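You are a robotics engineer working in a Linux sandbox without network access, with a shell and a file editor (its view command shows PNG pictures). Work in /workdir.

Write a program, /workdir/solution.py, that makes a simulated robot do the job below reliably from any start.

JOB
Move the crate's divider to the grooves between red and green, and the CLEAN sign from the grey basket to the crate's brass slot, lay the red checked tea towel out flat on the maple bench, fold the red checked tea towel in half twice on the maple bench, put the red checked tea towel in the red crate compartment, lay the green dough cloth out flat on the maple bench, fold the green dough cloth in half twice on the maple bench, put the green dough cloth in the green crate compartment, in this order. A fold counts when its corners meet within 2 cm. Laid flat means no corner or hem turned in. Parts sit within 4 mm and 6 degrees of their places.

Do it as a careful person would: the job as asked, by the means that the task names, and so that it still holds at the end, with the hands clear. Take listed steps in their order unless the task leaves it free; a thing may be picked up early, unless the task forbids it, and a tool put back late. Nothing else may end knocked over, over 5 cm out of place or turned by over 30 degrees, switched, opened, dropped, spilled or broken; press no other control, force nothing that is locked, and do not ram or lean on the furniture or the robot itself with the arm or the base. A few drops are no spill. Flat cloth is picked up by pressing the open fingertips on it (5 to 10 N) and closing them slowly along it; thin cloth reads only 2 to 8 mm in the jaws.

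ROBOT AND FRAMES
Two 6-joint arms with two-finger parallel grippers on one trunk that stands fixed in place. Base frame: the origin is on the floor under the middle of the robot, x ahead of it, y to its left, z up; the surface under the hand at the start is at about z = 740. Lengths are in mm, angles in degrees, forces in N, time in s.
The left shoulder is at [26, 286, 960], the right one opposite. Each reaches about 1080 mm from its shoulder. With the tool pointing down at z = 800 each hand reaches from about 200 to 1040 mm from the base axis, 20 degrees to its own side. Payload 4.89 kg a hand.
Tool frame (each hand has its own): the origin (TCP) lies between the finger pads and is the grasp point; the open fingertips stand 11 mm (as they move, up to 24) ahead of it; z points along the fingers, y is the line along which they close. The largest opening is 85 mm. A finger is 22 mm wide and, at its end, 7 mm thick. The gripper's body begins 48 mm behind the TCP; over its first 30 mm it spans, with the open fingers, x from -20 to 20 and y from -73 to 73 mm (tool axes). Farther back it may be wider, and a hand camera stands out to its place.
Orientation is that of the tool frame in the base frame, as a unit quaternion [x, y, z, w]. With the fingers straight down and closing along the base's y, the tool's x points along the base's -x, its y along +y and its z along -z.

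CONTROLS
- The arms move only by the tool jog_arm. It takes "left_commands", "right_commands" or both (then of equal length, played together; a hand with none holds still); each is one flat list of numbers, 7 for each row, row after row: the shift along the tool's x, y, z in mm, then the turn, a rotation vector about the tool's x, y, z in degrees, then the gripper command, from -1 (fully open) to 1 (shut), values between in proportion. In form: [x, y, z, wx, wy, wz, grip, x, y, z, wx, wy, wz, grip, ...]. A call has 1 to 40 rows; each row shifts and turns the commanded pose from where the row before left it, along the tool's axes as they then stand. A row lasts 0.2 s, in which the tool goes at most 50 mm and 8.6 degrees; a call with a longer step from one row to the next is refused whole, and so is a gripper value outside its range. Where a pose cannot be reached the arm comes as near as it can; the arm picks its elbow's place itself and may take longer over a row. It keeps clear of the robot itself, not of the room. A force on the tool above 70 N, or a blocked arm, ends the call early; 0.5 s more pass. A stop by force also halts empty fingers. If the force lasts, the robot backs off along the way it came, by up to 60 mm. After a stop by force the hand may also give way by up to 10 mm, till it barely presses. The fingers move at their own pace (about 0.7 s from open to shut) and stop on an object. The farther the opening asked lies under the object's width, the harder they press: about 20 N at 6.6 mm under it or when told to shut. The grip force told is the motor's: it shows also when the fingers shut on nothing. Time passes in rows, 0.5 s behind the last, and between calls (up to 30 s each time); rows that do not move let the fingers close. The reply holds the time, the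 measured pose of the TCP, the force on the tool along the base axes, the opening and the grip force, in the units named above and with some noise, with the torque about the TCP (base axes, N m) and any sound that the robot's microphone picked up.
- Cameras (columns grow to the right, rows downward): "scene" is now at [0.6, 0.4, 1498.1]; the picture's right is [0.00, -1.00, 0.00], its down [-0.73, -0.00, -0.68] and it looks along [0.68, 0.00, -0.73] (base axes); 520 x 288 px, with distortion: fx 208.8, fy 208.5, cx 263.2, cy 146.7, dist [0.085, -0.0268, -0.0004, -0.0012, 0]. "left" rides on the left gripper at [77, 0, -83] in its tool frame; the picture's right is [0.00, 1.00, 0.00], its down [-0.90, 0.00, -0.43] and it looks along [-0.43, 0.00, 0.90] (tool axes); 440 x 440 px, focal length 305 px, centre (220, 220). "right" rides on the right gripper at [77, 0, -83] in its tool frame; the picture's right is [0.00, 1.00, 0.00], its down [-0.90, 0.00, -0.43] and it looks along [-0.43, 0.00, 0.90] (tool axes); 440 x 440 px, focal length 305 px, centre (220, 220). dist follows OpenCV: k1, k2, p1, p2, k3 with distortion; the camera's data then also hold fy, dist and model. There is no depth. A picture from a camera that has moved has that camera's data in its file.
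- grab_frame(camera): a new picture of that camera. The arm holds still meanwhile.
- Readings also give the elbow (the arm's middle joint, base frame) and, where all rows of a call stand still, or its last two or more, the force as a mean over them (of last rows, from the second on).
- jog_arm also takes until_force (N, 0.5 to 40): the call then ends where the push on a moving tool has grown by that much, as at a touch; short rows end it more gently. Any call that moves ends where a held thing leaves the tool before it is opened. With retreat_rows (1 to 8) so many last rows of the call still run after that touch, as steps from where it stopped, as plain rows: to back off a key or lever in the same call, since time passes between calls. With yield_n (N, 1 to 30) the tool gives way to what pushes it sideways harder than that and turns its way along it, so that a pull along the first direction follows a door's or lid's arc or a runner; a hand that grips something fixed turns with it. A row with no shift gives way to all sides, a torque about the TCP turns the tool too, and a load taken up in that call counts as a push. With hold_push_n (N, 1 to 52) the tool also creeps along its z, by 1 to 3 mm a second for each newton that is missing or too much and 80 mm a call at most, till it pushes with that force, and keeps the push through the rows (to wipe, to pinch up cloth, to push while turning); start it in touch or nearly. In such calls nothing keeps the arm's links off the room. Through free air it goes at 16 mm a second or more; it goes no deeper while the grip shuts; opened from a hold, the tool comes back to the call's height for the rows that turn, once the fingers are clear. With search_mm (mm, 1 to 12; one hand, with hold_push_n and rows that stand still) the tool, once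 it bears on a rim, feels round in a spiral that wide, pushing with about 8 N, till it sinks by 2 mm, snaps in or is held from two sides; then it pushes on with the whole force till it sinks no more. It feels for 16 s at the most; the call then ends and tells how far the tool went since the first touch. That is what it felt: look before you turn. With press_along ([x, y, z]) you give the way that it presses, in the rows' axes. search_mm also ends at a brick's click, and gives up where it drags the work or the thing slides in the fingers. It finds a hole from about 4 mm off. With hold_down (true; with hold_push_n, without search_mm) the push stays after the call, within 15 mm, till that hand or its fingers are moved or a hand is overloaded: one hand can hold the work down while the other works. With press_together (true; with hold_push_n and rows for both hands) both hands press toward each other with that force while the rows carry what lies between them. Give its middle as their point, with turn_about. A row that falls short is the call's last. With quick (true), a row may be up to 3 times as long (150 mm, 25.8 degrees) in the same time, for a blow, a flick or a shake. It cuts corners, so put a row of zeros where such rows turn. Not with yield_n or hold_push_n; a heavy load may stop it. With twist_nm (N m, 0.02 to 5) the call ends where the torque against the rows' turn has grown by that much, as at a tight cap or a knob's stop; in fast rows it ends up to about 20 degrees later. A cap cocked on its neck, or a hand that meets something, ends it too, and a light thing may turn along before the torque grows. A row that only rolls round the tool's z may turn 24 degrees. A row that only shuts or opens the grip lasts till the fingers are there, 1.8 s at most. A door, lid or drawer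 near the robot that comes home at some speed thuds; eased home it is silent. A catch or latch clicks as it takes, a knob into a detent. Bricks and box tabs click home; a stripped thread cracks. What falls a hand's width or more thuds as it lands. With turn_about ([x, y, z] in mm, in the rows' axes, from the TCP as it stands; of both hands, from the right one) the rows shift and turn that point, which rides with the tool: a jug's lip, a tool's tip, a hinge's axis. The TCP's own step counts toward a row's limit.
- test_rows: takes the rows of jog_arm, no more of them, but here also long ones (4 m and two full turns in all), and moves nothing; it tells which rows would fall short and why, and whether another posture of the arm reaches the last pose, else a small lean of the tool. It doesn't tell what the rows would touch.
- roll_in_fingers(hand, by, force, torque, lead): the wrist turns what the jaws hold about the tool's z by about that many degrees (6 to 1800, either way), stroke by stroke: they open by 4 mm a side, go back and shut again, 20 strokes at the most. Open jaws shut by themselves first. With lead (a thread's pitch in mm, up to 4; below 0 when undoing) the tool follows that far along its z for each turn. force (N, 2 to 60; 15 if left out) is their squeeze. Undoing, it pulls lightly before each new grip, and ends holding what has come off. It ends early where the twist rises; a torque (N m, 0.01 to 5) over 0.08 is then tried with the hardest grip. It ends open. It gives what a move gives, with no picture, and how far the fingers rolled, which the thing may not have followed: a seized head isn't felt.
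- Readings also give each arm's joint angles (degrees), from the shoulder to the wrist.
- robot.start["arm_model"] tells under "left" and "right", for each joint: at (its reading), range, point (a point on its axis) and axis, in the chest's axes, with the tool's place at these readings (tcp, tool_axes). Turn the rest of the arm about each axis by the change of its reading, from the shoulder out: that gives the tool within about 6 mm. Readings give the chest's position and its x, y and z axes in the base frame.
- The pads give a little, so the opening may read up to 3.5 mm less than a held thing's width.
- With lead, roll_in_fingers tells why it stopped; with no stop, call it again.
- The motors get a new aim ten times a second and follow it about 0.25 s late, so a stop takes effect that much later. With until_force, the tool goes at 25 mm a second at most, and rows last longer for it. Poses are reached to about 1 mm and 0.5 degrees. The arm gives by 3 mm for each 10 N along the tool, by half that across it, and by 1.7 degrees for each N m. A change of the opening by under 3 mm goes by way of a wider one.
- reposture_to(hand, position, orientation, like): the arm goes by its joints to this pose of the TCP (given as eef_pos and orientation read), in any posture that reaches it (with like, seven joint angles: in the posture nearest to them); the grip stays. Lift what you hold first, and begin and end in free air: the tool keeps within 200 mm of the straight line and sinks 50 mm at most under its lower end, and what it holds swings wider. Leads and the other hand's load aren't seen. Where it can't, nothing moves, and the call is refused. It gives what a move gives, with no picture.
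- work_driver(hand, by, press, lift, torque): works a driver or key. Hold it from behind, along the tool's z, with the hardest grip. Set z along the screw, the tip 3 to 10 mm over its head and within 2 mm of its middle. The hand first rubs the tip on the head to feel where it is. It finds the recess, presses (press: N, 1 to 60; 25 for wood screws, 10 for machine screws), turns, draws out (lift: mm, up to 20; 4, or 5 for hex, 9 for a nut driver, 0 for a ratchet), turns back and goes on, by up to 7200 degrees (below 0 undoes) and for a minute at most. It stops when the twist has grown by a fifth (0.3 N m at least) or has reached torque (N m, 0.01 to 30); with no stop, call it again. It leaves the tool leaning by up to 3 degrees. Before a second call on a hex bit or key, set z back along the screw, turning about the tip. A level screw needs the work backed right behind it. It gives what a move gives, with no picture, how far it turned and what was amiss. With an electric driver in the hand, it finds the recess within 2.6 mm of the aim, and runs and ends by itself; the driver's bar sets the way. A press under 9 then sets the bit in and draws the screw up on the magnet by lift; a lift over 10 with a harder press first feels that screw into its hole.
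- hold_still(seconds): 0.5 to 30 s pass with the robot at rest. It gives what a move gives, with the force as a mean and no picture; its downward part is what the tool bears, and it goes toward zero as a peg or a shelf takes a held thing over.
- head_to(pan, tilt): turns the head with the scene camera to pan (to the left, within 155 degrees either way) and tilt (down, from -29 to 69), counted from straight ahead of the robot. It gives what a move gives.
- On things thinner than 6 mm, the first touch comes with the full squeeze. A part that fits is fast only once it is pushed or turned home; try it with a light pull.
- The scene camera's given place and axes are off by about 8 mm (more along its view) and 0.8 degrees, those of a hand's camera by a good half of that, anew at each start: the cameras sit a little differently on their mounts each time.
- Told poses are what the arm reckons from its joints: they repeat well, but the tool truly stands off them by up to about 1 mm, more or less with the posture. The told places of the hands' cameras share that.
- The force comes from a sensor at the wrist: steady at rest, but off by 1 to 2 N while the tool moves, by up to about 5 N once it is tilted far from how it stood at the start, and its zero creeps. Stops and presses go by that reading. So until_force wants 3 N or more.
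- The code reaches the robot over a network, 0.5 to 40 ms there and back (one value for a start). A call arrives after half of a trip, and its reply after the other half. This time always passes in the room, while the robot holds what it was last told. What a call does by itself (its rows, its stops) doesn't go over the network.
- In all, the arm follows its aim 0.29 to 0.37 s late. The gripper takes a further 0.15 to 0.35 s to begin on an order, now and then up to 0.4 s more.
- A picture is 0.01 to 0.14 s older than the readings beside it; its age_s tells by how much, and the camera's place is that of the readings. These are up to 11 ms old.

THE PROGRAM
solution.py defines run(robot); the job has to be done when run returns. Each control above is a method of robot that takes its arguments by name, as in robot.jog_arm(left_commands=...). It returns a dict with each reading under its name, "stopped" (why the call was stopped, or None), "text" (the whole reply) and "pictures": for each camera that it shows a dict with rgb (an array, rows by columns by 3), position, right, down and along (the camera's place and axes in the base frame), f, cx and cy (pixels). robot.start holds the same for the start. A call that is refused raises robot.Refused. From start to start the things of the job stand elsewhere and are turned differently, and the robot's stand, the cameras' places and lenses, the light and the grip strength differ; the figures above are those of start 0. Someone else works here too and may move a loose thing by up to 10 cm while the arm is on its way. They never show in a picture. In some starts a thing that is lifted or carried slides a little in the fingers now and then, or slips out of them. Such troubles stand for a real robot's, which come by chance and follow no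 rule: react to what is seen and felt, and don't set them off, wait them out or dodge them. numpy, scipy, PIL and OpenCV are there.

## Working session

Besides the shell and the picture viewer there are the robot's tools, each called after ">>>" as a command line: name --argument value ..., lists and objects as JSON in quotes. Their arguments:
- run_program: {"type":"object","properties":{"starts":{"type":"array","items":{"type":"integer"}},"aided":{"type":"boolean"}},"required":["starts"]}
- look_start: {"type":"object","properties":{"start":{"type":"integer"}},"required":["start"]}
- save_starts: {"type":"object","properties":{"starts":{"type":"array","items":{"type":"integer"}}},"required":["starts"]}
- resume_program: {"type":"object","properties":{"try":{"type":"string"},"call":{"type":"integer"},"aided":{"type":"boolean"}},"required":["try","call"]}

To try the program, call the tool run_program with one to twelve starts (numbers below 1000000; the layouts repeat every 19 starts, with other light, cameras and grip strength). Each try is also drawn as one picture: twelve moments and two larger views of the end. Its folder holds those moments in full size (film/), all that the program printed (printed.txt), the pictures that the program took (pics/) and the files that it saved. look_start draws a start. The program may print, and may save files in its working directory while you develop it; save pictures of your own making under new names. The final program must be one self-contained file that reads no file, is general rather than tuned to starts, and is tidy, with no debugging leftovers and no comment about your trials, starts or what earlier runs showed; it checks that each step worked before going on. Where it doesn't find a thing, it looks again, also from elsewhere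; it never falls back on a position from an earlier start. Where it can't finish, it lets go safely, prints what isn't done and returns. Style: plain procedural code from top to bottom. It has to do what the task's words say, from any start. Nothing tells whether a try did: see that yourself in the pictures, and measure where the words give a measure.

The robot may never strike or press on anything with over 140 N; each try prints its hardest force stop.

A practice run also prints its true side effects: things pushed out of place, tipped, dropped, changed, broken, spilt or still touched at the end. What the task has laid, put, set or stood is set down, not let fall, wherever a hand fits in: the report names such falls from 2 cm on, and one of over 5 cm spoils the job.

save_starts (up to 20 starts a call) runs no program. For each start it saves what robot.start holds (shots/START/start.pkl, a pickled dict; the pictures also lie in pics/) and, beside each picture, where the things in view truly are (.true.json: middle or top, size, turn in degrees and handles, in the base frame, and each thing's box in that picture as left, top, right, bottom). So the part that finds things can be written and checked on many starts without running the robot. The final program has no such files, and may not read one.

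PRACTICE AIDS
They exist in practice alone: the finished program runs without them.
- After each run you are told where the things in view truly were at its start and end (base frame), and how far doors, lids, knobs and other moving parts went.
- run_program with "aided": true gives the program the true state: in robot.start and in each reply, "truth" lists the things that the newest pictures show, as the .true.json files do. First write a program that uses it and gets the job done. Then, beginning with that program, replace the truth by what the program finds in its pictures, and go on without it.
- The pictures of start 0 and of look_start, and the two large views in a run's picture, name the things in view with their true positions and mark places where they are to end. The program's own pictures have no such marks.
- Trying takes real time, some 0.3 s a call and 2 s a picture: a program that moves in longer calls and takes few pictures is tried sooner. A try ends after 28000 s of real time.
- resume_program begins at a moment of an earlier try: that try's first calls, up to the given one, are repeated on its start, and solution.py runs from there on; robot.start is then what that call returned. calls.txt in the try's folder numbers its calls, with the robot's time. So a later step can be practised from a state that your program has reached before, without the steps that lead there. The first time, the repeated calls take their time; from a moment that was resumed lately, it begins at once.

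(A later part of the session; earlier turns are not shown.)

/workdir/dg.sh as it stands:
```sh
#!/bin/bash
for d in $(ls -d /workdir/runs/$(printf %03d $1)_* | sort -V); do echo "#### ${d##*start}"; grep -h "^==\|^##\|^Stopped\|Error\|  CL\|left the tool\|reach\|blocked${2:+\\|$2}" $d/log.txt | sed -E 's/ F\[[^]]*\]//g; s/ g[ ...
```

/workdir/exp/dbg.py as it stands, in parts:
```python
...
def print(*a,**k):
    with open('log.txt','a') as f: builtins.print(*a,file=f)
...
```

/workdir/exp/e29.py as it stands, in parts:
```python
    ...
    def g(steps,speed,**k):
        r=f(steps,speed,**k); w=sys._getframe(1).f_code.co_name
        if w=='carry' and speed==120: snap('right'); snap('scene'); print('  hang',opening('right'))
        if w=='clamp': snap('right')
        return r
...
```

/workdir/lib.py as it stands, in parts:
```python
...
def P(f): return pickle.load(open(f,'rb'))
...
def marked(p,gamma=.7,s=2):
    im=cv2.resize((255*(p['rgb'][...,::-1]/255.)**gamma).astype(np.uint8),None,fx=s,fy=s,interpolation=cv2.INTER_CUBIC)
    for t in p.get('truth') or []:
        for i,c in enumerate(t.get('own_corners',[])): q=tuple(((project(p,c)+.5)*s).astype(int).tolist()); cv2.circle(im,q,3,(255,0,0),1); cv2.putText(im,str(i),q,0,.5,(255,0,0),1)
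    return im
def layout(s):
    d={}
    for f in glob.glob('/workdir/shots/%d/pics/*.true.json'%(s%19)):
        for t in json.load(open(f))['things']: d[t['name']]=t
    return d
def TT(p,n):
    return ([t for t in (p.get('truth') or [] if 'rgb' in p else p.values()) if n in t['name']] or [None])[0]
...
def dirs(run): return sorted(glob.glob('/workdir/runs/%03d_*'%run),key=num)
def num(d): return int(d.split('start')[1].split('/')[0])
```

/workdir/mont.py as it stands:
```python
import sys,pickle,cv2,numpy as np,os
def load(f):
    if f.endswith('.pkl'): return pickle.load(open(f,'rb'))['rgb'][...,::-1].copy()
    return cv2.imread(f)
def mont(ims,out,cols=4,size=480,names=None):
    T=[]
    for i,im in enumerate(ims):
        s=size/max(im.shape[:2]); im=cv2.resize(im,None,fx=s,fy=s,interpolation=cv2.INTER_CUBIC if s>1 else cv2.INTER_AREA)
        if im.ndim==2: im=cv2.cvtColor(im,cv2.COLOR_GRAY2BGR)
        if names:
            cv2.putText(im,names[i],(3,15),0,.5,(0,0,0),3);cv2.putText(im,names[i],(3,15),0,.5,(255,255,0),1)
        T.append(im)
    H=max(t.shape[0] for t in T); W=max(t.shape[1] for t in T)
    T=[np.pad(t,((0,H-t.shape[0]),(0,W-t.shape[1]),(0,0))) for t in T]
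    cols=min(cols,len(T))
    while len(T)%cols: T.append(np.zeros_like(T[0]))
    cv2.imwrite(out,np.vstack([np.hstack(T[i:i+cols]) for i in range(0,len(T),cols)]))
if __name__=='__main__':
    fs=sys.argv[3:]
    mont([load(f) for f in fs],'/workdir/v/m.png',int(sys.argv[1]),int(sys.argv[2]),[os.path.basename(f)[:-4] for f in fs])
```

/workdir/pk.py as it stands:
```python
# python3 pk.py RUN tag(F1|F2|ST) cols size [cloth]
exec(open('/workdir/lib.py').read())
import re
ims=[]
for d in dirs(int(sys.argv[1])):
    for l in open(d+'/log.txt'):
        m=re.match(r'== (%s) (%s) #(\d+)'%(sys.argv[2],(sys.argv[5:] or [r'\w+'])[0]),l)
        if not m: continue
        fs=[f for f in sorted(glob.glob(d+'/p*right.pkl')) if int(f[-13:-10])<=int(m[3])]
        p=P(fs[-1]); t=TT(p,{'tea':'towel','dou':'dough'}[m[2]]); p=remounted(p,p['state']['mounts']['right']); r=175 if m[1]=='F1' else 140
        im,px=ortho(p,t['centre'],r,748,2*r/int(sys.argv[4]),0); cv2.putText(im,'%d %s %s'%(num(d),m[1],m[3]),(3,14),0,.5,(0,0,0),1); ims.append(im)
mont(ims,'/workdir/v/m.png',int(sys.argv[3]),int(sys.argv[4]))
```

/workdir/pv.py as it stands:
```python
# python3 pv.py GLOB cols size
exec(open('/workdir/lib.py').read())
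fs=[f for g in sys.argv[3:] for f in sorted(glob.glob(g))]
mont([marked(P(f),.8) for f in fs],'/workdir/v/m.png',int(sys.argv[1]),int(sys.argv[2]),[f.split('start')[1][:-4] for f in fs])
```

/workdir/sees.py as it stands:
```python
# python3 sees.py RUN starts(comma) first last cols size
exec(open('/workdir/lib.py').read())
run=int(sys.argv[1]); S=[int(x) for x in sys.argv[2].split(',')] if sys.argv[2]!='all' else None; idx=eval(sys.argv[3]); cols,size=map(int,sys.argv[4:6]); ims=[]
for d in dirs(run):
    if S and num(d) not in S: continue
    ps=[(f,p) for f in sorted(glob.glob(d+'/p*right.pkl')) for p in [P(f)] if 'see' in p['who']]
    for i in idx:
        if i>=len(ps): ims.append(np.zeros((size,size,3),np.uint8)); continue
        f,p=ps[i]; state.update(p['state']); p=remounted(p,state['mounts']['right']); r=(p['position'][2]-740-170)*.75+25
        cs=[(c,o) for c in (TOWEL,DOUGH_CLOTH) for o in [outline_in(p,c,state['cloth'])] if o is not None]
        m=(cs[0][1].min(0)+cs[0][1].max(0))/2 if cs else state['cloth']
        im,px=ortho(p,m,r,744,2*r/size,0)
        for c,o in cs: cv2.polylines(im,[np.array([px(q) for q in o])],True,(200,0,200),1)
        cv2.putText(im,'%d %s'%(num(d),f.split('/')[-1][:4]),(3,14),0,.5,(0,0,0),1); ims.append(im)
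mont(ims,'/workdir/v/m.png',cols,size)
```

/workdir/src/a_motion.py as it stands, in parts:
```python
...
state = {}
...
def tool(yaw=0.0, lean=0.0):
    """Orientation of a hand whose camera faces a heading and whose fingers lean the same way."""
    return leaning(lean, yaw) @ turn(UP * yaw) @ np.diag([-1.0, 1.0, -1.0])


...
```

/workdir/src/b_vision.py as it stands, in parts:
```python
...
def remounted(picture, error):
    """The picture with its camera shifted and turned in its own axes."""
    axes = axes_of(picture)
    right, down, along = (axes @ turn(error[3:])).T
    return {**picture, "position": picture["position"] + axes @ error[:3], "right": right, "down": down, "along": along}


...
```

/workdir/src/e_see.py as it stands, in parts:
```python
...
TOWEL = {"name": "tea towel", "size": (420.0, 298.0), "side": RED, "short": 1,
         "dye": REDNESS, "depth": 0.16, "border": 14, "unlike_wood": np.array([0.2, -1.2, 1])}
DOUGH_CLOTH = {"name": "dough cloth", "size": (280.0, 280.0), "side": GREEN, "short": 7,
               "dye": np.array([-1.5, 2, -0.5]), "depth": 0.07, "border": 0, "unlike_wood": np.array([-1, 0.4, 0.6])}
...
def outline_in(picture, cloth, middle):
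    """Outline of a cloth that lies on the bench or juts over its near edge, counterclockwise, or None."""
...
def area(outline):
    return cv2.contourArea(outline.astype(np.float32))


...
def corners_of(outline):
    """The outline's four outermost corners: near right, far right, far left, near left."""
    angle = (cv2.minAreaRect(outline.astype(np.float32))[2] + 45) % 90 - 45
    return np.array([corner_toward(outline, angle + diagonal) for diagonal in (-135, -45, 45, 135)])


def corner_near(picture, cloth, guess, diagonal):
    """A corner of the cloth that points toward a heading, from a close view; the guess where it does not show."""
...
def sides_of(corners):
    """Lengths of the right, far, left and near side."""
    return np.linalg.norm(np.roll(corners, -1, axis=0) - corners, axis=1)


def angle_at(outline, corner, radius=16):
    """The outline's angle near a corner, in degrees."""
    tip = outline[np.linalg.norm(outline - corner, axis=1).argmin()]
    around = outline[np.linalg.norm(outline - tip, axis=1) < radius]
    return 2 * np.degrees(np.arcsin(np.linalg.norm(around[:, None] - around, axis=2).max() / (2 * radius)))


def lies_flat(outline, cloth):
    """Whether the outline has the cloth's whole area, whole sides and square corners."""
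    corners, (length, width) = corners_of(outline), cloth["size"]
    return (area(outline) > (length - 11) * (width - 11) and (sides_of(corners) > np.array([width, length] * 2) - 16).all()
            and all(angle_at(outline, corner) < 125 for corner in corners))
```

```bash
cd /workdir && ./dg.sh 51 AIM
```

```text
#### 41
  #94 jog 17r 2s t=214 l [728.6, 179.7, 790.4] o60.0 r [730.7, -223.4, 795.5] o59.2 row 3 (left hand): LEFT
== flat tea #96 t=217 85/17 100/7
== F1 tea #106 t=247 297 207 301 210 far(1,4,-3) near(-4,8,2)
  CL 114 [2.9, 2.4]
== F2 tea #121 t=280 145 210 150 224 far(1,3,-1) near(-8,6,5) tb(8,8,3) S 14
  CL 131 [4.8]
== ST tea #138 t=320 far(4,4,-2) near(-10,8,5) tb(9,7,4) S 17 top 777.0
  #157 jog 17r 2s t=404 l [721.4, 113.2, 789.2] o75.2 r [721.6, -158.7, 792.5] o64.0 row 3 (left hand): LEFT
== flat dou #159 t=408 83/19 100/14
== F1 dou #167 t=436 279 139 285 136 far(-6,13,-1) near(-13,4,-18)
  CL 175 [2.9, 3.2]
== F2 dou #182 t=469 136 138 136 145 far(-6,10,-2) near(0,1,2) tb(1,-2,4) S 12
  CL 192 [5.6]
== ST dou #199 t=509 far(-2,9,-2) near(-4,-3,2) tb(-2,-3,3) S 11 top 779.0
#### 42
== flat tea #95 t=219 79/24 100/8
== F1 tea #105 t=247 297 208 303 210 far(0,4,-3) near(-3,7,-2)
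  CL 113 [3.0, 2.3]
== F2 tea #120 t=280 143 210 148 223 far(-1,3,-2) near(-7,4,6) tb(2,4,3) S 10
  CL 130 [4.9]
== ST tea #137 t=320 far(0,4,-2) near(-10,5,7) tb(0,4,4) S 13 top 777.0
== flat dou #157 t=390 90/23 100/15
== F1 dou #165 t=418 283 139 286 136 far(-6,12,-1) near(-12,4,-12)
  #169 jog 11r 2s t=426 l [560.6, 370.0, 1018.4] o85.1 r [408.1, 9.4, 787.1] o85.1 row 3 (right hand): LEFT
  CL 174 [2.3, 2.3]
== F2 dou #181 t=451 143 136 141 148 far(-6,12,-2) near(1,5,2) tb(22,8,0) S 26
  CL 191 [4.9]
== ST dou #198 t=490 far(-2,9,-1) near(0,4,6) tb(21,4,2) S 23 top 776.0
#### 47
  #65 jog 27r 8s t=116 r [793.1, -187.4, 929.9] o0.0 row 21 (right hand): LEFT
Stopped, since the sign does not go into the slot. Not done: moving the CLEAN sign, folding and stowing the tea towel, folding and stowing the dough c
#### 48
== flat tea #84 t=200 81/23 100/17
== F1 tea #92 t=222 298 205 303 210 far(-2,4,-3) near(-1,9,-1)
  CL 101 [3.6, 2.9]
== F2 tea #108 t=257 144 211 150 226 far(-2,4,-2) near(-7,8,3) tb(8,3,4) S 13
  CL 118 [4.8]
== ST tea #125 t=298 far(3,2,-1) near(-8,8,5) tb(8,5,2) S 13 top 773.0
== flat dou #145 t=377 90/19 100/14
== F1 dou #153 t=403 285 139 285 136 far(-7,9,-1) near(-13,8,-12)
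  #157 jog 11r 2s t=412 l [562.6, 326.7, 1017.4] o84.7 r [409.0, -33.8, 784.8] o85.1 row 3 (right hand): LEFT
  CL 162 [2.9, 2.9]
== F2 dou #169 t=436 154 139 145 150 far(-9,9,-2) near(-2,7,3) tb(40,19,0) S 48
  CL 179 [5.1]
== ST dou #186 t=476 far(-13,9,0) near(-4,8,5) tb(42,18,2) S 51 top 776.0
#### 49
== flat tea #97 t=250 79/31 83/26 99/14
  #100 jog 4r 5s t=264 l [452.1, -61.2, 812.4] o2.3 r [716.1, -44.5, 812.6] o0.0 row 4 (right hand): LEFT
== F1 tea #101 t=266 False far(-17,371,-2) near(-16,354,-7)
== flat tea #112 t=306 87/28x 100/13
== F1 tea #122 t=334 300 207 300 210 far(-3,-2,-3) near(-2,8,-3)
  CL 130 [7.5, 2.9]
== F2 tea #137 t=367 150 210 150 215 far(-4,-2,-1) near(-5,7,2) tb(8,6,2) S 13
  CL 147 [4.8]
== ST tea #154 t=408 far(-1,-1,-1) near(-6,7,2) tb(6,4,6) S 11 top 778.0
  #173 jog 17r 2s t=489 l [733.4, 84.4, 785.8] o75.7 r [733.4, -185.7, 784.1] o58.4 row 3 (right hand): LEFT
== flat dou #175 t=493 89/18 100/17
== F1 dou #183 t=520 283 139 286 135 far(-5,8,-1) near(-15,7,-13)
  CL 191 [2.9, 2.3]
== F2 dou #198 t=553 138 139 138 147 far(-3,7,-2) near(1,2,6) tb(0,8,5) S 14
  CL 208 [5.6]
== ST dou #215 t=592 far(-1,1,-2) near(-4,-2,4) tb(-2,6,4) S 9 top 778.0
#### 50
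  #45 jog 9r 4s t=77 r [585.3, -440.7, 925.5] o0.0 row 9 (right hand): LEFT
  #90 jog 8r 3s t=171 r [505.7, -437.1, 888.7] o0.0 row 8 (right hand): LEFT
Stopped, since the divider does not go into the grooves. Not done: moving the divider, moving the CLEAN sign, folding and stowing the tea towel, foldi
#### 51
== flat tea #83 t=187 89/24 100/12
== F1 tea #86 t=207 False far(-17,383,-6) near(-21,376,0)
== flat tea #97 t=246 92/24x 100/7
== F1 tea #107 t=282 298 207 301 209 far(0,0,-3) near(-7,4,0)
  CL 115 [2.3, 2.3]
== F2 tea #122 t=315 148 210 151 225 far(-1,1,-2) near(-3,3,2) tb(0,4,4) S 8
  CL 132 [4.3]
== ST tea #139 t=356 far(2,4,-2) near(-5,5,0) tb(0,4,6) S 10 top 775.0
  #158 jog 17r 2s t=437 l [733.9, 85.1, 784.9] o60.4 r [733.2, -184.4, 783.2] o59.1 row 3 (right hand): LEFT
  #191 jog 17r 2s t=583 l [732.8, 82.6, 785.7] o60.1 r [731.8, -181.9, 785.8] o59.7 row 3 (right hand): LEFT
  #208 jog 17r 2s t=650 l [732.9, 81.3, 786.0] o60.1 r [731.4, -180.4, 785.0] o59.7 row 3 (right hand): LEFT
== flat dou #234 t=764 98/20 100/22 100/22 100/22 100/20 100/21 92/18 100/24 100/16 100/18 100/15
== F1 dou #242 t=792 283 141 286 133 far(-6,12,-1) near(-16,-6,-11)
  CL 251 [2.6, 2.3]
== F2 dou #258 t=827 137 144 138 144 far(-4,10,-2) near(2,-8,2) tb(-5,-4,8) S 17
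  CL 274 [5.0]
== ST dou #281 t=878 far(0,6,-2) near(-2,-10,1) tb(-7,-1,8) S 16 top 777.0
#### 52
== flat tea #107 t=254 83/23 100/7
== F1 tea #117 t=286 295 207 303 212 far(-2,-1,-2) near(-6,16,-1)
  CL 128 [3.6, 2.9]
== F2 tea #135 t=323 148 210 150 222 far(-2,-1,-1) near(-6,8,5) tb(-3,2,4) S 11
  CL 150 [5.2]
== ST tea #157 t=374 far(0,0,-2) near(-7,6,5) tb(-4,2,4) S 12 top 774.0
== flat dou #177 t=467 84/19 100/12
== F1 dou #185 t=490 280 139 286 137 far(-6,10,-1) near(-9,9,-16)
  CL 194 [2.9, 2.9]
== F2 dou #201 t=525 139 140 144 146 far(-6,11,-2) near(-2,7,2) tb(-5,2,3) S 15
  CL 211 [5.2]
== ST dou #218 t=564 far(-6,7,-2) near(-8,5,3) tb(-6,4,4) S 17 top 779.0
#### 55
  #96 jog 17r 2s t=257 l [738.0, 153.6, 782.0] o63.7 r [738.2, -251.6, 781.5] o59.1 row 3 (right hand): LEFT
== flat tea #98 t=261 77/24 99/12 100/10 99/8
== F1 tea #108 t=290 295 208 301 210 far(2,-5,-9) near(-7,14,-3)
  CL 116 [3.2, 2.4]
== F2 tea #123 t=322 148 211 153 222 far(-1,-3,-5) near(-1,11,0) tb(2,4,6) S 14
  #127 jog 11r 4s t=332 l [562.6, 311.9, 1019.7] o85.3 r [407.2, -49.6, 791.5] o85.3 row 3 (right hand): LEFT
  CL 134 [5.1]
== ST tea #141 t=363 far(2,-2,-6) near(-3,12,0) tb(2,7,5) S 16 top 775.0
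  #160 jog 17r 2s t=447 l [731.1, 83.8, 777.4] o59.9 r [731.6, -182.9, 777.0] o63.7 row 3 (right hand): LEFT
  #177 jog 17r 1s t=509 l [731.6, 84.7, 778.9] o59.9 r [730.9, -182.3, 777.4] o59.7 row 3 (right hand): LEFT
  #195 jog 17r 2s t=576 l [729.2, 85.5, 782.0] o59.7 r [729.6, -180.6, 780.8] o59.7 row 3 (right hand): LEFT
  #213 jog 17r 1s t=641 l [732.2, 85.5, 777.0] o59.1 r [732.3, -182.2, 776.2] o59.1 row 3 (right hand): LEFT
== flat dou #240 t=750 87/16 100/27 100/15 100/16 100/13 100/13 100/13 100/13 100/13 100/13 100/13
== F1 dou #248 t=775 282 139 286 132 far(-4,12,0) near(-21,-15,-9)
  #252 jog 11r 2s t=783 l [560.0, 310.4, 1021.1] o84.8 r [406.7, -49.5, 780.7] o85.3 row 3 (right hand): LEFT
  CL 257 [2.7, 2.7]
== F2 dou #264 t=808 138 147 137 144 far(-2,10,-1) near(4,-17,4) tb(-5,0,10) S 18
  #268 jog 10r 2s t=818 l [561.5, 311.3, 1018.9] o85.3 r [406.8, -50.1, 802.9] o85.3 row 3 (right hand): LEFT
  CL 275 [5.1]
== ST dou #282 t=848 far(-1,9,-2) near(0,-17,8) tb(-8,-3,16) S 28 top 777.0
#### 63
  #107 jog 16r 32s t=203 l [586.1, 625.2, 770.5] o16.8 r [605.8, 431.5, 788.8] o16.8 row 10 (right hand): LEFT
  #114 jog 17r 3s t=234 l [447.7, 358.6, 789.8] o60.1 r [449.0, -12.0, 781.7] o71.3 row 3 (right hand): LEFT
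== flat tea #125 t=277 73/33 100/10
== F1 tea #135 t=303 297 208 301 210 far(1,5,-1) near(-2,6,-5)
  #143 jog 19r 2s t=319 l [350.9, 336.5, 917.1] o80.4 r [330.9, 97.7, 945.8] o80.4  ['left hand out of reach, approached as far as the a']
  #144 jog 27r 1s t=320 l [351.4, 336.5, 917.1] o80.4 r [326.7, 96.3, 931.7] o80.4  ['left hand out of reach, approached as far as the a']
  #145 jog 17r 1s t=321 l [351.4, 336.5, 917.1] o32.1 r [323.2, 96.0, 918.5] o32.3  ['left hand out of reach, approached as far as the a']
  #146 jog 16r 1s t=322 l [351.4, 336.5, 917.1] o23.9 r [319.7, 94.7, 905.7] o24.4  ['left hand out of reach, approached as far as the a']
  #147 jog 15r 1s t=324 l [351.7, 336.6, 917.1] o16.0 r [315.8, 93.1, 894.9] o16.4  ['left hand out of reach, approached as far as the a']
  #149 jog 27r 1s t=325 l [351.7, 336.6, 917.1] o23.9 r [313.4, 93.2, 887.6] o24.4  ['left hand out of reach, approached as far as the a']
  #150 jog 16r 1s t=327 l [351.6, 336.5, 917.2] o79.7 r [311.2, 92.8, 882.9] o80.8  ['left hand out of reach, approached as far as the a']
  #151 jog 16r 1s t=328 l [351.6, 336.6, 917.2] o79.7 r [309.0, 91.5, 877.4] o80.8  ['left hand out of reach, approached as far as the a']
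  #152 jog 16r 1s t=329 l [351.6, 336.5, 917.2] o79.7 r [306.8, 91.4, 873.4] o80.8  ['left hand out of reach, approached as far as the a']
== CLAMP FAILED 153 [79.7, 80.8]
  #161 jog 19r 2s t=345 l [347.9, 334.2, 918.5] o80.4 r [330.6, 96.1, 945.8] o80.4  ['left hand out of reach, approached as far as the a']
  #162 jog 27r 1s t=346 l [348.2, 334.4, 918.8] o80.4 r [327.4, 95.4, 931.9] o80.4  ['left hand out of reach, approached as far as the a']
  #163 jog 17r 1s t=348 l [348.3, 334.5, 918.8] o31.6 r [322.9, 94.5, 917.9] o31.6  ['left hand out of reach, approached as far as the a']
  #164 jog 16r 1s t=349 l [348.2, 334.5, 918.8] o23.7 r [319.7, 93.6, 905.8] o23.7  ['left hand out of reach, approached as far as the a']
  #165 jog 15r 1s t=351 l [347.1, 334.5, 918.9] o15.5 r [316.3, 92.7, 894.7] o15.5  ['left hand out of reach, approached as far as the a']
  CL 166 [15.5, 15.5]
  #167 jog 29r 1s t=352 l [348.3, 334.6, 918.5] o0.0 r [311.8, 91.6, 883.1] o0.0  ['left hand out of reach, approached as far as the a']
== F2 tea #178 t=369 299 207 302 211 far(2,6,-2) near(1,7,-11) tb(-294,12,-6) S 296
  #187 jog 17r 2s t=406 l [560.9, 533.4, 1019.7] o85.3 r [730.0, 171.3, 790.2] o60.8 row 3 (right hand): LEFT
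  #188 jog 16r 1s t=408 l [560.6, 533.3, 1019.9] o85.3 r [728.0, 170.2, 824.5] o85.3  ['right hand out of reach, approached as far as the ']
  #190 jog 16r 1s t=409 l [560.6, 533.4, 1019.9] o85.3 r [726.1, 168.4, 851.3] o85.3  ['right hand out of reach, approached as far as the ']
  #192 jog 12r 1s t=410 l [560.6, 533.4, 1019.9] o85.3 r [724.5, 167.2, 869.8] o85.3  ['right hand out of reach, approached as far as the ']
  #199 jog 19r 8s t=432 l [467.4, 137.6, 1002.8] o3.2 r [677.1, 237.4, 1003.9] o2.8  ['left hand out of reach, approached as far as the a', 'right han
  #200 jog 12r 2s t=433 l [467.5, 137.5, 1002.7] o3.2 r [677.2, 237.4, 1003.8] o2.8 row 1 (left hand): the arm was blocked (arm near the other  ['left
  #201 jog 40r 3s t=434 l [467.8, 137.3, 1002.9] o3.2 r [677.3, 237.5, 1004.2] o2.8 row 2 (left hand): the arm was blocked (arm near the other  ['stop
  #202 jog 28r 4s t=435 l [467.7, 137.3, 1003.0] o3.2 r [686.7, 240.5, 1008.7] o2.8  ['left hand out of reach, approached as far as the a', 'stops so 
  #203 jog 12r 3s t=436 l [467.8, 137.3, 1002.9] o3.2 r [686.7, 240.5, 1008.5] o2.8 row 1 (left hand): the arm was blocked (arm near the other  ['left
  #207 jog 13r 2s t=448 r [707.6, 201.1, 955.0] o46.3  ['right hand out of reach, approached as far as the ', 'stops so far']
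  #238 jog 23r 3s t=568 l [734.0, 313.8, 792.0] o59.6 r [731.7, 30.3, 786.8] o60.1 row 3 (right hand): LEFT
== flat tea #278 t=739 53/15 35/57 32/46 31/46x 36/24 38/26 53/45 65/26 56/35 77/25 99/12
== F1 tea #288 t=764 297 205 298 208 far(-2,-5,-8) near(-3,7,-13)
  #294 jog 19r 2s t=778 l [348.7, 334.5, 917.6] o80.4 r [332.0, 105.2, 922.8] o79.9  ['left hand out of reach, approached as far as the a', 'stops so 
  #295 jog 26r 1s t=779 l [349.2, 334.5, 917.7] o80.4 r [327.7, 103.6, 909.0] o79.9  ['left hand out of reach, approached as far as the a', 'stops so 
  #296 jog 16r 1s t=781 l [349.2, 334.6, 917.7] o32.1 r [323.5, 101.7, 897.0] o32.3  ['left hand out of reach, approached as far as the a', 'stops so 
  #297 jog 16r 1s t=782 l [349.2, 334.6, 917.7] o23.9 r [320.2, 100.1, 886.2] o24.4  ['left hand out of reach, approached as far as the a', 'stops so 
  #298 jog 15r 1s t=784 l [349.2, 334.6, 917.7] o16.0 r [316.0, 98.8, 876.7] o16.4  ['left hand out of reach, approached as far as the a', 'stops so f
  #300 jog 27r 1s t=785 l [349.2, 334.5, 917.7] o23.9 r [314.2, 98.7, 871.2] o24.4  ['left hand out of reach, approached as far as the a', 'stops so f
  #301 jog 16r 1s t=787 l [349.2, 334.6, 917.7] o79.7 r [312.1, 97.7, 866.0] o80.4  ['left hand out of reach, approached as far as the a', 'stops so f
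  #302 jog 16r 1s t=787 l [349.2, 334.5, 917.7] o79.7 r [309.0, 96.1, 862.6] o80.4  ['left hand out of reach, approached as far as the a', 'stops so f
  #303 jog 16r 1s t=788 l [349.2, 334.6, 917.7] o79.7 r [306.7, 95.7, 858.3] o80.4  ['left hand out of reach, approached as far as the a', 'stops so f
== CLAMP FAILED 304 [79.7, 80.4]
  #312 jog 19r 2s t=805 l [350.0, 337.6, 917.9] o80.4 r [330.4, 99.2, 946.3] o80.4  ['left hand out of reach, approached as far as the a', 'stops so f
  #313 jog 27r 1s t=806 l [350.4, 337.6, 917.9] o80.4 r [326.2, 98.0, 931.9] o80.4  ['left hand out of reach, approached as far as the a', 'stops so f
  #314 jog 17r 1s t=808 l [350.4, 337.7, 917.9] o32.3 r [322.5, 97.5, 918.6] o32.1  ['left hand out of reach, approached as far as the a', 'stops so f
  #315 jog 16r 1s t=809 l [350.4, 337.8, 917.9] o24.4 r [318.7, 97.1, 906.4] o23.9  ['left hand out of reach, approached as far as the a', 'stops so f
  #316 jog 15r 1s t=810 l [350.4, 337.8, 917.9] o16.4 r [315.6, 95.8, 894.6] o16.0  ['left hand out of reach, approached as far as the a', 'stops so f
  #318 jog 27r 1s t=812 l [350.4, 337.7, 917.9] o24.4 r [313.3, 95.5, 888.1] o23.9  ['left hand out of reach, approached as far as the a', 'stops so f
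  #319 jog 16r 1s t=814 l [350.4, 337.9, 917.8] o79.9 r [310.8, 95.0, 883.1] o79.9  ['left hand out of reach, approached as far as the a', 'stops so f
  #320 jog 16r 1s t=814 l [350.4, 337.8, 917.9] o79.9 r [308.6, 94.6, 877.7] o79.9  ['left hand out of reach, approached as far as the a', 'stops so f
  #321 jog 16r 1s t=815 l [350.4, 337.8, 917.8] o79.9 r [306.4, 93.8, 873.2] o79.9  ['left hand out of reach, approached as far as the a', 'stops so f
== CLAMP FAILED 322 [79.9, 79.9]
  #330 jog 19r 2s t=832 l [349.0, 333.3, 917.7] o79.9 r [330.5, 97.1, 945.7] o79.9  ['left hand out of reach, approached as far as the a', 'stops so f
  #331 jog 27r 1s t=833 l [349.5, 333.5, 918.1] o79.9 r [326.4, 96.0, 931.6] o79.9  ['left hand out of reach, approached as far as the a', 'stops so f
  #332 jog 16r 1s t=834 l [349.5, 333.7, 918.1] o32.1 r [322.1, 94.9, 917.3] o31.6  ['left hand out of reach, approached as far as the a', 'stops so f
  #333 jog 16r 1s t=836 l [349.4, 333.6, 918.1] o23.9 r [318.8, 94.3, 904.9] o23.7  ['left hand out of reach, approached as far as the a', 'stops so f
  #334 jog 15r 1s t=837 l [349.5, 333.7, 918.1] o16.0 r [314.7, 93.3, 894.1] o15.5  ['left hand out of reach, approached as far as the a', 'stops so f
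  #336 jog 27r 1s t=838 l [349.4, 333.7, 918.1] o23.9 r [313.0, 93.0, 887.8] o23.7  ['left hand out of reach, approached as far as the a', 'stops so f
  #337 jog 16r 1s t=840 l [349.5, 333.8, 918.0] o80.4 r [310.4, 92.3, 881.4] o80.4  ['left hand out of reach, approached as far as the a', 'stops so f
  #338 jog 16r 1s t=841 l [349.5, 333.8, 918.0] o80.4 r [308.4, 92.0, 877.0] o80.4  ['left hand out of reach, approached as far as the a', 'stops so f
  #339 jog 16r 1s t=842 l [349.5, 333.7, 918.0] o80.4 r [306.1, 92.0, 872.7] o80.4  ['left hand out of reach, approached as far as the a', 'stops so f
== CLAMP FAILED 340 [80.4, 80.4]
== F2 tea #340 t=842 False far(-2,-6,-8) near(8,9,-16) tb(-288,6,-12) S 293
Stopped, since the tea towel does not come out folded. Not done: folding and stowing the tea towel, folding and stowing the dough cloth, sliding the c
```

```bash
cd /workdir
cat > dg.sh <<'E'
#!/bin/bash
for d in $(ls -d /workdir/runs/$(printf %03d $1)_* | sort -V); do echo "#### ${d##*start} reach $(grep -c 'reach\|blocked' $d/log.txt)"; grep -h "^==\|^##\|^Stopped\|Error\|o0.0 .*left the tool${2:+\\|$2}" $d/log.txt | sed -E 's/ F\[[^]]*\]//g; s/ g[0-9.]+//g; s/stopped in //; s/the held thing left the tool.*/LEFT/; s/ t=[0-9]+//; s/^== //' | cut -c1-120; done
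E
cat > cn.py <<'E'
exec(open('/workdir/lib.py').read())
ims=[]; size=int(sys.argv[4])
for d in dirs(int(sys.argv[1])):
    if sys.argv[2]!='all' and str(num(d)) not in sys.argv[2].split(','): continue
    fs=[f for f in sorted(glob.glob(d+'/p*.pkl')) if 'turn_over' in P(f)['who']][-2:]
    for f in fs: ims.append(marked(P(f),.8))
mont(ims,'/workdir/v/m.png',int(sys.argv[3]),size)
E
python3 cn.py 51 41,42,48 6 310
```

```text
(no output)
```

View /workdir/v/m.png

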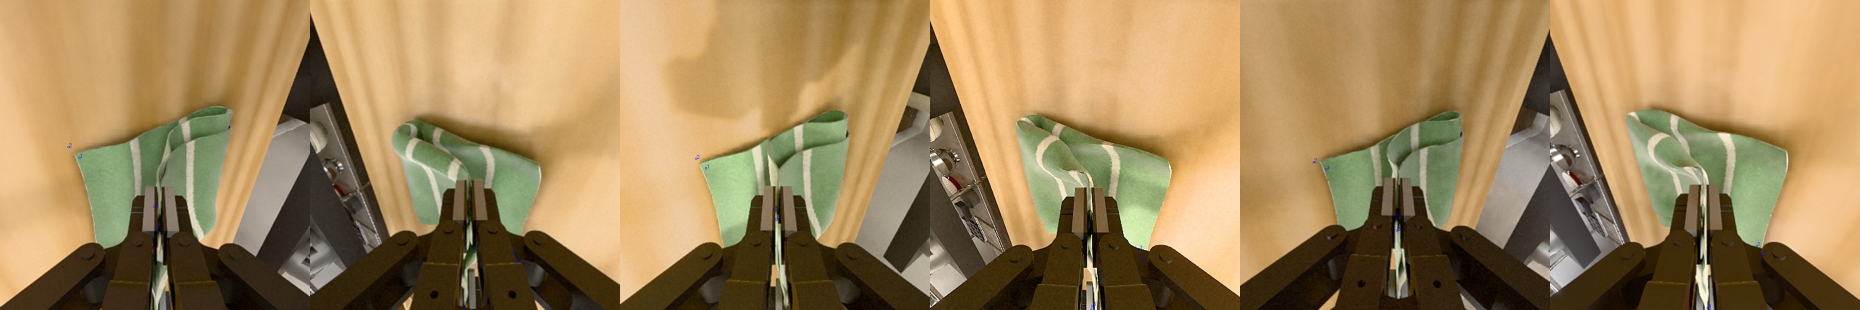

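```bash
cd /workdir && cat > aim.py <<'E'
exec(open('/workdir/lib.py').read())
for run in map(int,sys.argv[1:]):
 for d in dirs(run):
    ps=[P(f) for f in sorted(glob.glob(d+'/p*.pkl'))]
    for i,p in enumerate(ps):
        if 'turn_over' in p['who'] and p['cam']=='right':
            b=[q for q in ps[:i] if 'see' in q['who']][-1]; a=[q for q in ps[i:] if 'see' in q['who']][0]
            state.update(b['state']); b=remounted(b,state['mounts']['right'])
            c,o=[(c,o) for c in (TOWEL,DOUGH_CLOTH) for o in [outline_in(b,c,state['cloth'])] if o is not None][0]; q=corners_of(o)
            t=[np.array(TT(x,c['name'])['own_corners']) for x in (b,ps[i-1],p,a)]; far=np.argsort(t[0][:,0])[2:]; m=[x[far,:2].mean(0) for x in t]
            r=corner_near(remounted(p,state['mounts']['right']),c,q[1],-45); l=corner_near(remounted(ps[i+1],state['mounts']['left']),c,q[2],45)
            print(run,num(d),c['name'][:3],'moved clamp',(m[1]-m[0]).round(),'look',(m[2]-m[0]).round(),'end',(m[3]-m[0]).round(),'seen R',(r-q[1]).round(),'L',(l-q[2]).round(),'tb',(2*(t[3][:,:2].mean(0)-m[3])).round())
E
python3 aim.py 51 | sort -k3,3 -s
```

```text
51 41 dou moved clamp [-6.  4.] look [-10.   1.] end [-4.  2.] seen R [-9.  0.] L [-12.  -8.] tb [ 1. -2.]
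51 42 dou moved clamp [-10.   8.] look [-12.   6.] end [-18.   3.] seen R [-12.   5.] L [-11.  -3.] tb [22.  8.]
51 48 dou moved clamp [-9.  9.] look [-10.   8.] end [-16.   2.] seen R [-9.  8.] L [-12.   1.] tb [40. 19.]
51 49 dou moved clamp [-6.  3.] look [-8.  4.] end [-6.  3.] seen R [-8.  2.] L [-9. -4.] tb [0. 8.]
51 51 dou moved clamp [-8. 10.] look [-9.  9.] end [-6.  8.] seen R [-8.  7.] L [-13.   2.] tb [-5. -4.]
51 52 dou moved clamp [-4. -2.] look [-6. -2.] end [ 1. -3.] seen R [-4. -5.] L [ -2. -12.] tb [-5.  2.]
51 55 dou moved clamp [-7.  3.] look [-8.  2.] end [-5.  0.] seen R [-8.  1.] L [-10.  -4.] tb [-5.  0.]
51 41 tea moved clamp [-2.  8.] look [ 1. 10.] end [2. 8.] seen R [ 2. 11.] L [-14.   2.] tb [8. 8.]
51 42 tea moved clamp [-2.  5.] look [0. 5.] end [4. 6.] seen R [0. 7.] L [-9. -0.] tb [2. 4.]
51 48 tea moved clamp [-4.  5.] look [-2.  6.] end [-2.  5.] seen R [-0.  8.] L [-14.   3.] tb [8. 3.]
51 49 tea moved clamp [-6. -2.] look [-5. -2.] end [-4. -3.] seen R [-4. -1.] L [-5. -6.] tb [8. 6.]
51 51 tea moved clamp [-2.  2.] look [3. 3.] end [6. 3.] seen R [4. 4.] L [-6. -5.] tb [0. 4.]
51 52 tea moved clamp [-4.  6.] look [-2.  6.] end [4. 8.] seen R [-1.  4.] L [-6.  1.] tb [-3.  2.]
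51 55 tea moved clamp [-2.  3.] look [-4.  3.] end [1. 2.] seen R [-2.  1.] L [-7.  1.] tb [2. 4.]
51 63 tea moved clamp [0. 0.] look [0. 0.] end [0. 0.] seen R [4. 2.] L [-2. -6.] tb [-294.   12.]
```

```bash
cd /workdir && python3 - <<'E'
exec(open('/workdir/lib.py').read())
for d in dirs(51):
    for f in sorted(glob.glob(d+'/p*right.pkl')):
        p=P(f)
        if 'turn_over' in p['who']:
            q,R=p['poses']['right']
            for t in p['truth']:
                if 'own_corners' in t:
                    c=(np.array(t['own_corners'])-q-R[:,2]*24)@R; c=c[np.abs(c[:,1])<25]; c=c[c[:,2]<0]
                    if len(c) and np.abs(c).max()<80: print(num(d),t['name'][:3],c.round().tolist(),p['open'],'lean %.0f'%np.degrees(np.arcsin(R[0,2])))
E
grep -A6 "^17[6-7] " runs/051_start42/calls.txt | head -8; python3 pk.py 51 F2 7 260 dou
```

```text
41 red [[5.0, 0.0, -25.0], [12.0, -1.0, -25.0]] {'left': 2.9, 'right': 2.4} lean -32
41 gre [[2.0, 1.0, -30.0], [10.0, -0.0, -24.0]] {'left': 2.9, 'right': 2.9} lean -31
42 red [[5.0, -0.0, -23.0], [11.0, -1.0, -24.0]] {'left': 2.7, 'right': 2.3} lean -32
42 gre [[1.0, 0.0, -23.0], [5.0, -1.0, -20.0]] {'left': 2.3, 'right': 2.3} lean -31
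48 red [[3.0, 0.0, -23.0], [11.0, -0.0, -24.0]] {'left': 3.2, 'right': 2.9} lean -32
48 gre [[-2.0, -0.0, -27.0], [4.0, -0.0, -24.0]] {'left': 2.9, 'right': 2.5} lean -31
49 red [[5.0, 1.0, -24.0], [13.0, -0.0, -23.0]] {'left': 7.5, 'right': 2.9} lean -32
49 gre [[-1.0, 0.0, -25.0], [3.0, -0.0, -19.0]] {'left': 2.9, 'right': 2.3} lean -31
51 red [[8.0, 1.0, -24.0], [13.0, 1.0, -22.0]] {'left': 2.6, 'right': 2.3} lean -32
51 gre [[6.0, 1.0, -29.0], [6.0, 0.0, -19.0]] {'left': 2.6, 'right': 2.3} lean -31
52 red [[2.0, 0.0, -23.0], [12.0, -1.0, -23.0]] {'left': 3.1, 'right': 2.9} lean -31
52 gre [[-4.0, 0.0, -21.0], [9.0, -1.0, -19.0]] {'left': 2.4, 'right': 2.4} lean -31
55 red [[-0.0, 0.0, -25.0], [12.0, -0.0, -22.0]] {'left': 3.2, 'right': 2.4} lean -32
55 gre [[9.0, -0.0, -28.0], [-2.0, -1.0, -12.0]] {'left': 2.7, 'right': 2.7} lean -31
176 442.5 s grab_frame
177 442.6 s grab_frame
178 444.4 s jog_arm
179 447.5 s jog_arm
180 451.2 s jog_arm
181 451.2 s grab_frame
182 455.2 s jog_arm
183 457.0 s jog_arm
```

View /workdir/v/m.png

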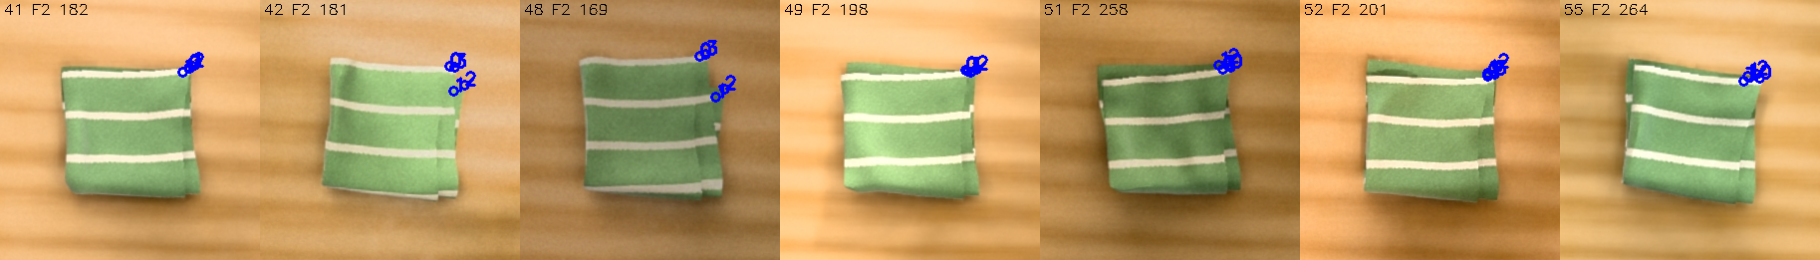

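```bash
cd /workdir && cat > fl.py <<'E'
exec(open('/workdir/lib.py').read())
for a in sys.argv[1:]:
  run,s=a.split(':')
  for f in sorted(glob.glob('/workdir/runs/%03d_start%s/p*right.pkl'%(int(run),s))):
    p=P(f)
    if 'see' not in p['who'] or p['position'][2]<1200: continue
    state.update(p['state']); p=remounted(p,state['mounts']['right']); c=DOUGH_CLOTH if state['filled'] else TOWEL
    o=outline_in(p,c,state['cloth']); t=TT(p,c['name'])
    if o is None or t['lies_open']<.95: continue
    q=corners_of(o); print(a,f[-13:-10],c['name'][:3],lies_flat(o,c),'%.2f %.3f'%(t['lies_open'],area(o)/np.prod(c['size'])),sides_of(q).round(),[round(angle_at(o,x)) for x in q],[int(x[2]-740) for x in t['own_corners']],t['top_z']-740)
E
python3 fl.py 51:51 51:55; python3 sees.py 51 51,55 "[6,7,8,9,10,11,12]" 7 260
```

```text
51:51 083 tea True 1.00 0.971 [293. 410. 297. 419.] [105, 91, 99, 106] [1, 1, 1, 5] 12.0
51:51 097 tea True 1.00 0.970 [296. 419. 297. 414.] [112, 105, 99, 99] [1, 1, 1, 2] 7.0
51:51 151 dou False 0.98 0.907 [258. 279. 251. 276.] [106, 88, 89, 83] [5, 1, 1, 20] 20.0
51:51 160 dou False 1.00 0.940 [255. 279. 276. 279.] [99, 83, 99, 78] [4, 1, 1, 22] 22.0
51:51 168 dou False 1.00 0.932 [258. 276. 273. 281.] [105, 94, 94, 75] [1, 1, 1, 22] 22.0
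51:51 176 dou False 1.00 0.938 [255. 279. 276. 279.] [119, 88, 94, 78] [1, 1, 1, 22] 22.0
51:51 184 dou False 1.00 0.931 [253. 276. 273. 282.] [128, 84, 94, 79] [1, 1, 1, 20] 20.0
51:51 193 dou False 1.00 0.930 [251. 278. 275. 280.] [136, 88, 94, 78] [1, 1, 1, 21] 21.0
51:51 210 dou False 1.00 0.933 [249. 278. 275. 280.] [131, 94, 94, 78] [1, 1, 1, 24] 24.0
51:51 218 dou False 1.00 0.927 [262. 276. 272. 279.] [127, 89, 100, 75] [1, 1, 1, 13] 16.0
51:51 226 dou False 1.00 0.933 [254. 278. 275. 280.] [135, 88, 94, 78] [1, 1, 1, 18] 18.0
51:51 234 dou True 1.00 0.940 [269. 276. 275. 278.] [106, 88, 96, 74] [1, 3, 1, 12] 15.0
51:55 081 tea False 0.99 0.961 [269. 423. 294. 418.] [106, 100, 99, 99] [1, 1, 1, 1] 12.0
51:55 089 tea False 1.00 0.968 [294. 416. 297. 420.] [105, 128, 94, 99] [1, 1, 1, 10] 10.0
51:55 098 tea True 0.99 0.969 [293. 420. 296. 416.] [105, 105, 94, 105] [1, 1, 2, 7] 8.0
51:55 162 dou False 1.00 0.939 [261. 278. 273. 273.] [94, 88, 94, 94] [1, 2, 1, 27] 27.0
51:55 170 dou False 1.00 0.931 [263. 276. 273. 275.] [123, 88, 94, 78] [1, 1, 1, 9] 15.0
51:55 179 dou False 1.00 0.937 [261. 279. 273. 267.] [114, 88, 94, 78] [1, 1, 1, 10] 16.0
51:55 188 dou False 1.00 0.937 [261. 276. 272. 272.] [110, 88, 94, 75] [1, 1, 1, 11] 13.0
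51:55 197 dou False 1.00 0.936 [261. 276. 273. 269.] [124, 94, 99, 79] [1, 1, 1, 11] 13.0
51:55 206 dou False 1.00 0.937 [263. 275. 273. 270.] [115, 88, 88, 78] [1, 1, 1, 11] 13.0
51:55 215 dou False 1.00 0.937 [261. 278. 275. 267.] [115, 94, 94, 78] [1, 1, 1, 11] 13.0
51:55 224 dou False 1.00 0.937 [263. 276. 275. 272.] [131, 88, 94, 70] [1, 1, 1, 11] 13.0
51:55 232 dou False 1.00 0.935 [258. 276. 276. 272.] [131, 94, 94, 78] [1, 1, 1, 11] 13.0
51:55 240 dou True 1.00 0.936 [264. 275. 273. 281.] [120, 88, 94, 79] [1, 1, 1, 10] 13.0
```

View /workdir/v/m.png

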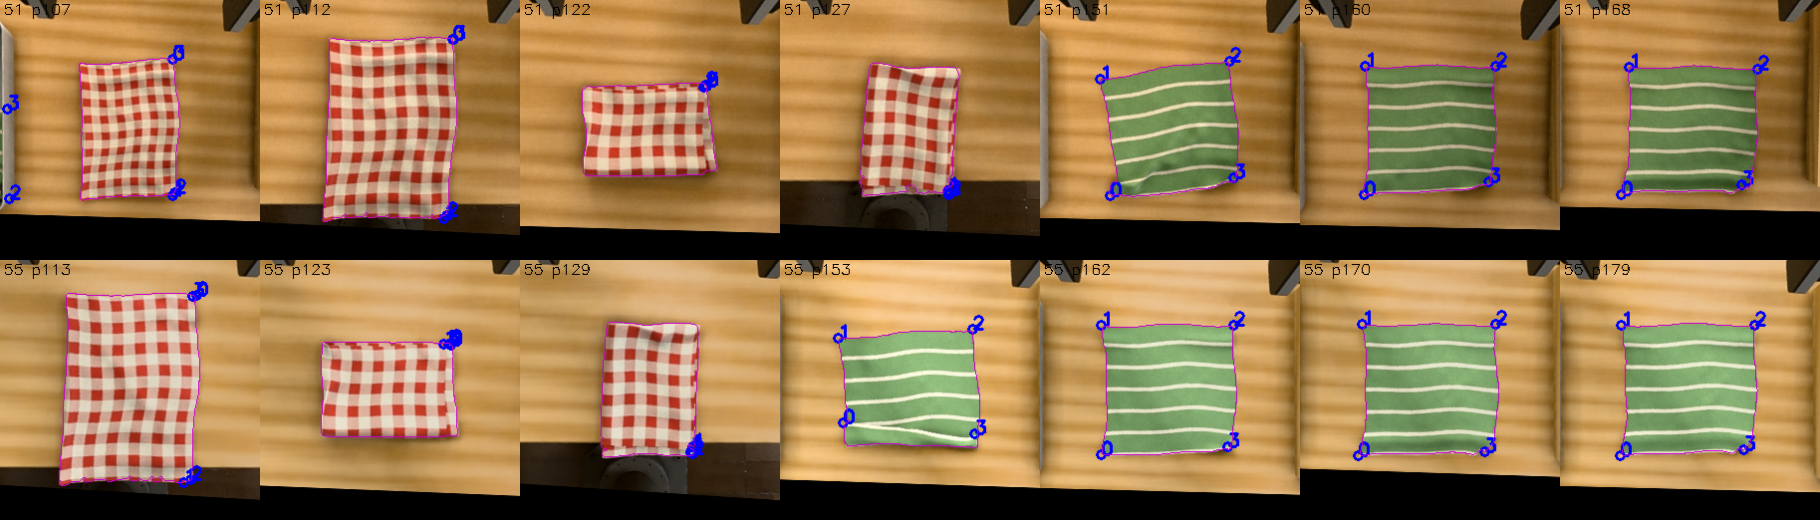

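```bash
cd /workdir && python3 - <<'E'
exec(open('/workdir/lib.py').read())
for run in (45,50,51):
  out=[]
  for d in dirs(run):
    p=P(sorted(glob.glob(d+'/p02*.pkl'))[0]); b=TT(layout(num(d)),'bench')
    out.append('%d:%s'%(num(d),(p['state']['bench']-(np.array(b['top'][:2])-np.array(b['size'][:2])[::-1]/2)).round()))
  print(*out)
print(b)
E
grep '^>\|left the' runs/051_start50/log.txt | sed -E 's/ F\[[^]]*\]//g' | cut -c1-140 | tail -22; python3 pv.py 3 620 runs/051_start63/p002_scene.pkl runs/051_start50/p04[6-9]*.pkl runs/051_start50/p05[0-6]*.pkl runs/051_start50/p11*.pkl runs/051_start47/p06[6-9]*.pkl
```

```text
39:[-12.   4.] 40:[ -8. -13.] 44:[-10.  -4.] 45:[-1. 11.] 53:[ -2. -12.] 54:[-10.  -4.]
57:[  3. -10.] 60:[-20.  -6.] 61:[ 9. 10.] 62:[-8.  4.] 65:[-7. -0.] 66:[-13.  -5.] 69:[-8. -7.] 75:[-12. -11.]
41:[ 0. -8.] 42:[-7. -8.] 47:[5. 6.] 48:[ 9. -6.] 49:[  4. -15.] 50:[-29.   4.] 51:[  6. -19.] 52:[-11.  16.] 55:[ 4. -8.] 63:[-11. 257.]
{'name': 'maple bench', 'top': [710.0, 90.0, 740.0], 'size': [1360.0, 830.0], 'yaw': 90.0}
> take #17 t=21 (right [ 530.4 -234.8 796. ] arr 26 24) -> True
> take #24 t=35 (left [540.1 272.2 801. ] arr 26 24) -> True
> take #33 t=50 (right [ 409.9 -443.5 800. ] arr 22 42) -> True
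> ease_divider_in #39 t=65 (-90.00 800.00) -> False
  #45 jog 9r 4s t=77 r [585.3, -440.7, 925.5] o0.0 g27.5 stopped in row 9 (right hand): the held thing left the tool; the comma 
> height_of #52 t=89 ([ 586.4 -441.7 925.1] -89.45 812.00) -> 836.80
> take #57 t=100 (right [ 585.3 -435. 800. ] arr 22 42) -> True
> ease_divider_in #63 t=116 (-90.00 800.00) -> True
> height_of #68 t=122 ([ 586.2 -433.2 800.4] -89.53 812.00) -> 820.50
> take #73 t=133 (right [ 585.5 -435.3 800. ] arr 22 42) -> True
> ease_divider_in #79 t=147 (-90.00 800.00) -> False
> ease_divider_in #89 t=169 (-90.00 800.00) -> False
  #90 jog 8r 3s t=171 r [505.7, -437.1, 888.7] o0.0 g27.5 stopped in row 8 (right hand): the held thing left the tool; the comma 
> height_of #102 t=192 ([ 586.1 -436.1 925.2] -89.45 812.00) -> 836.30
> take #107 t=204 (right [ 585.6 -434.1 800. ] arr 22 42) -> True
> ease_divider_in #113 t=219 (-90.00 800.00) -> True
> height_of #118 t=226 ([ 586.6 -433.7 800.2] -89.46 812.00) -> 817.20
```

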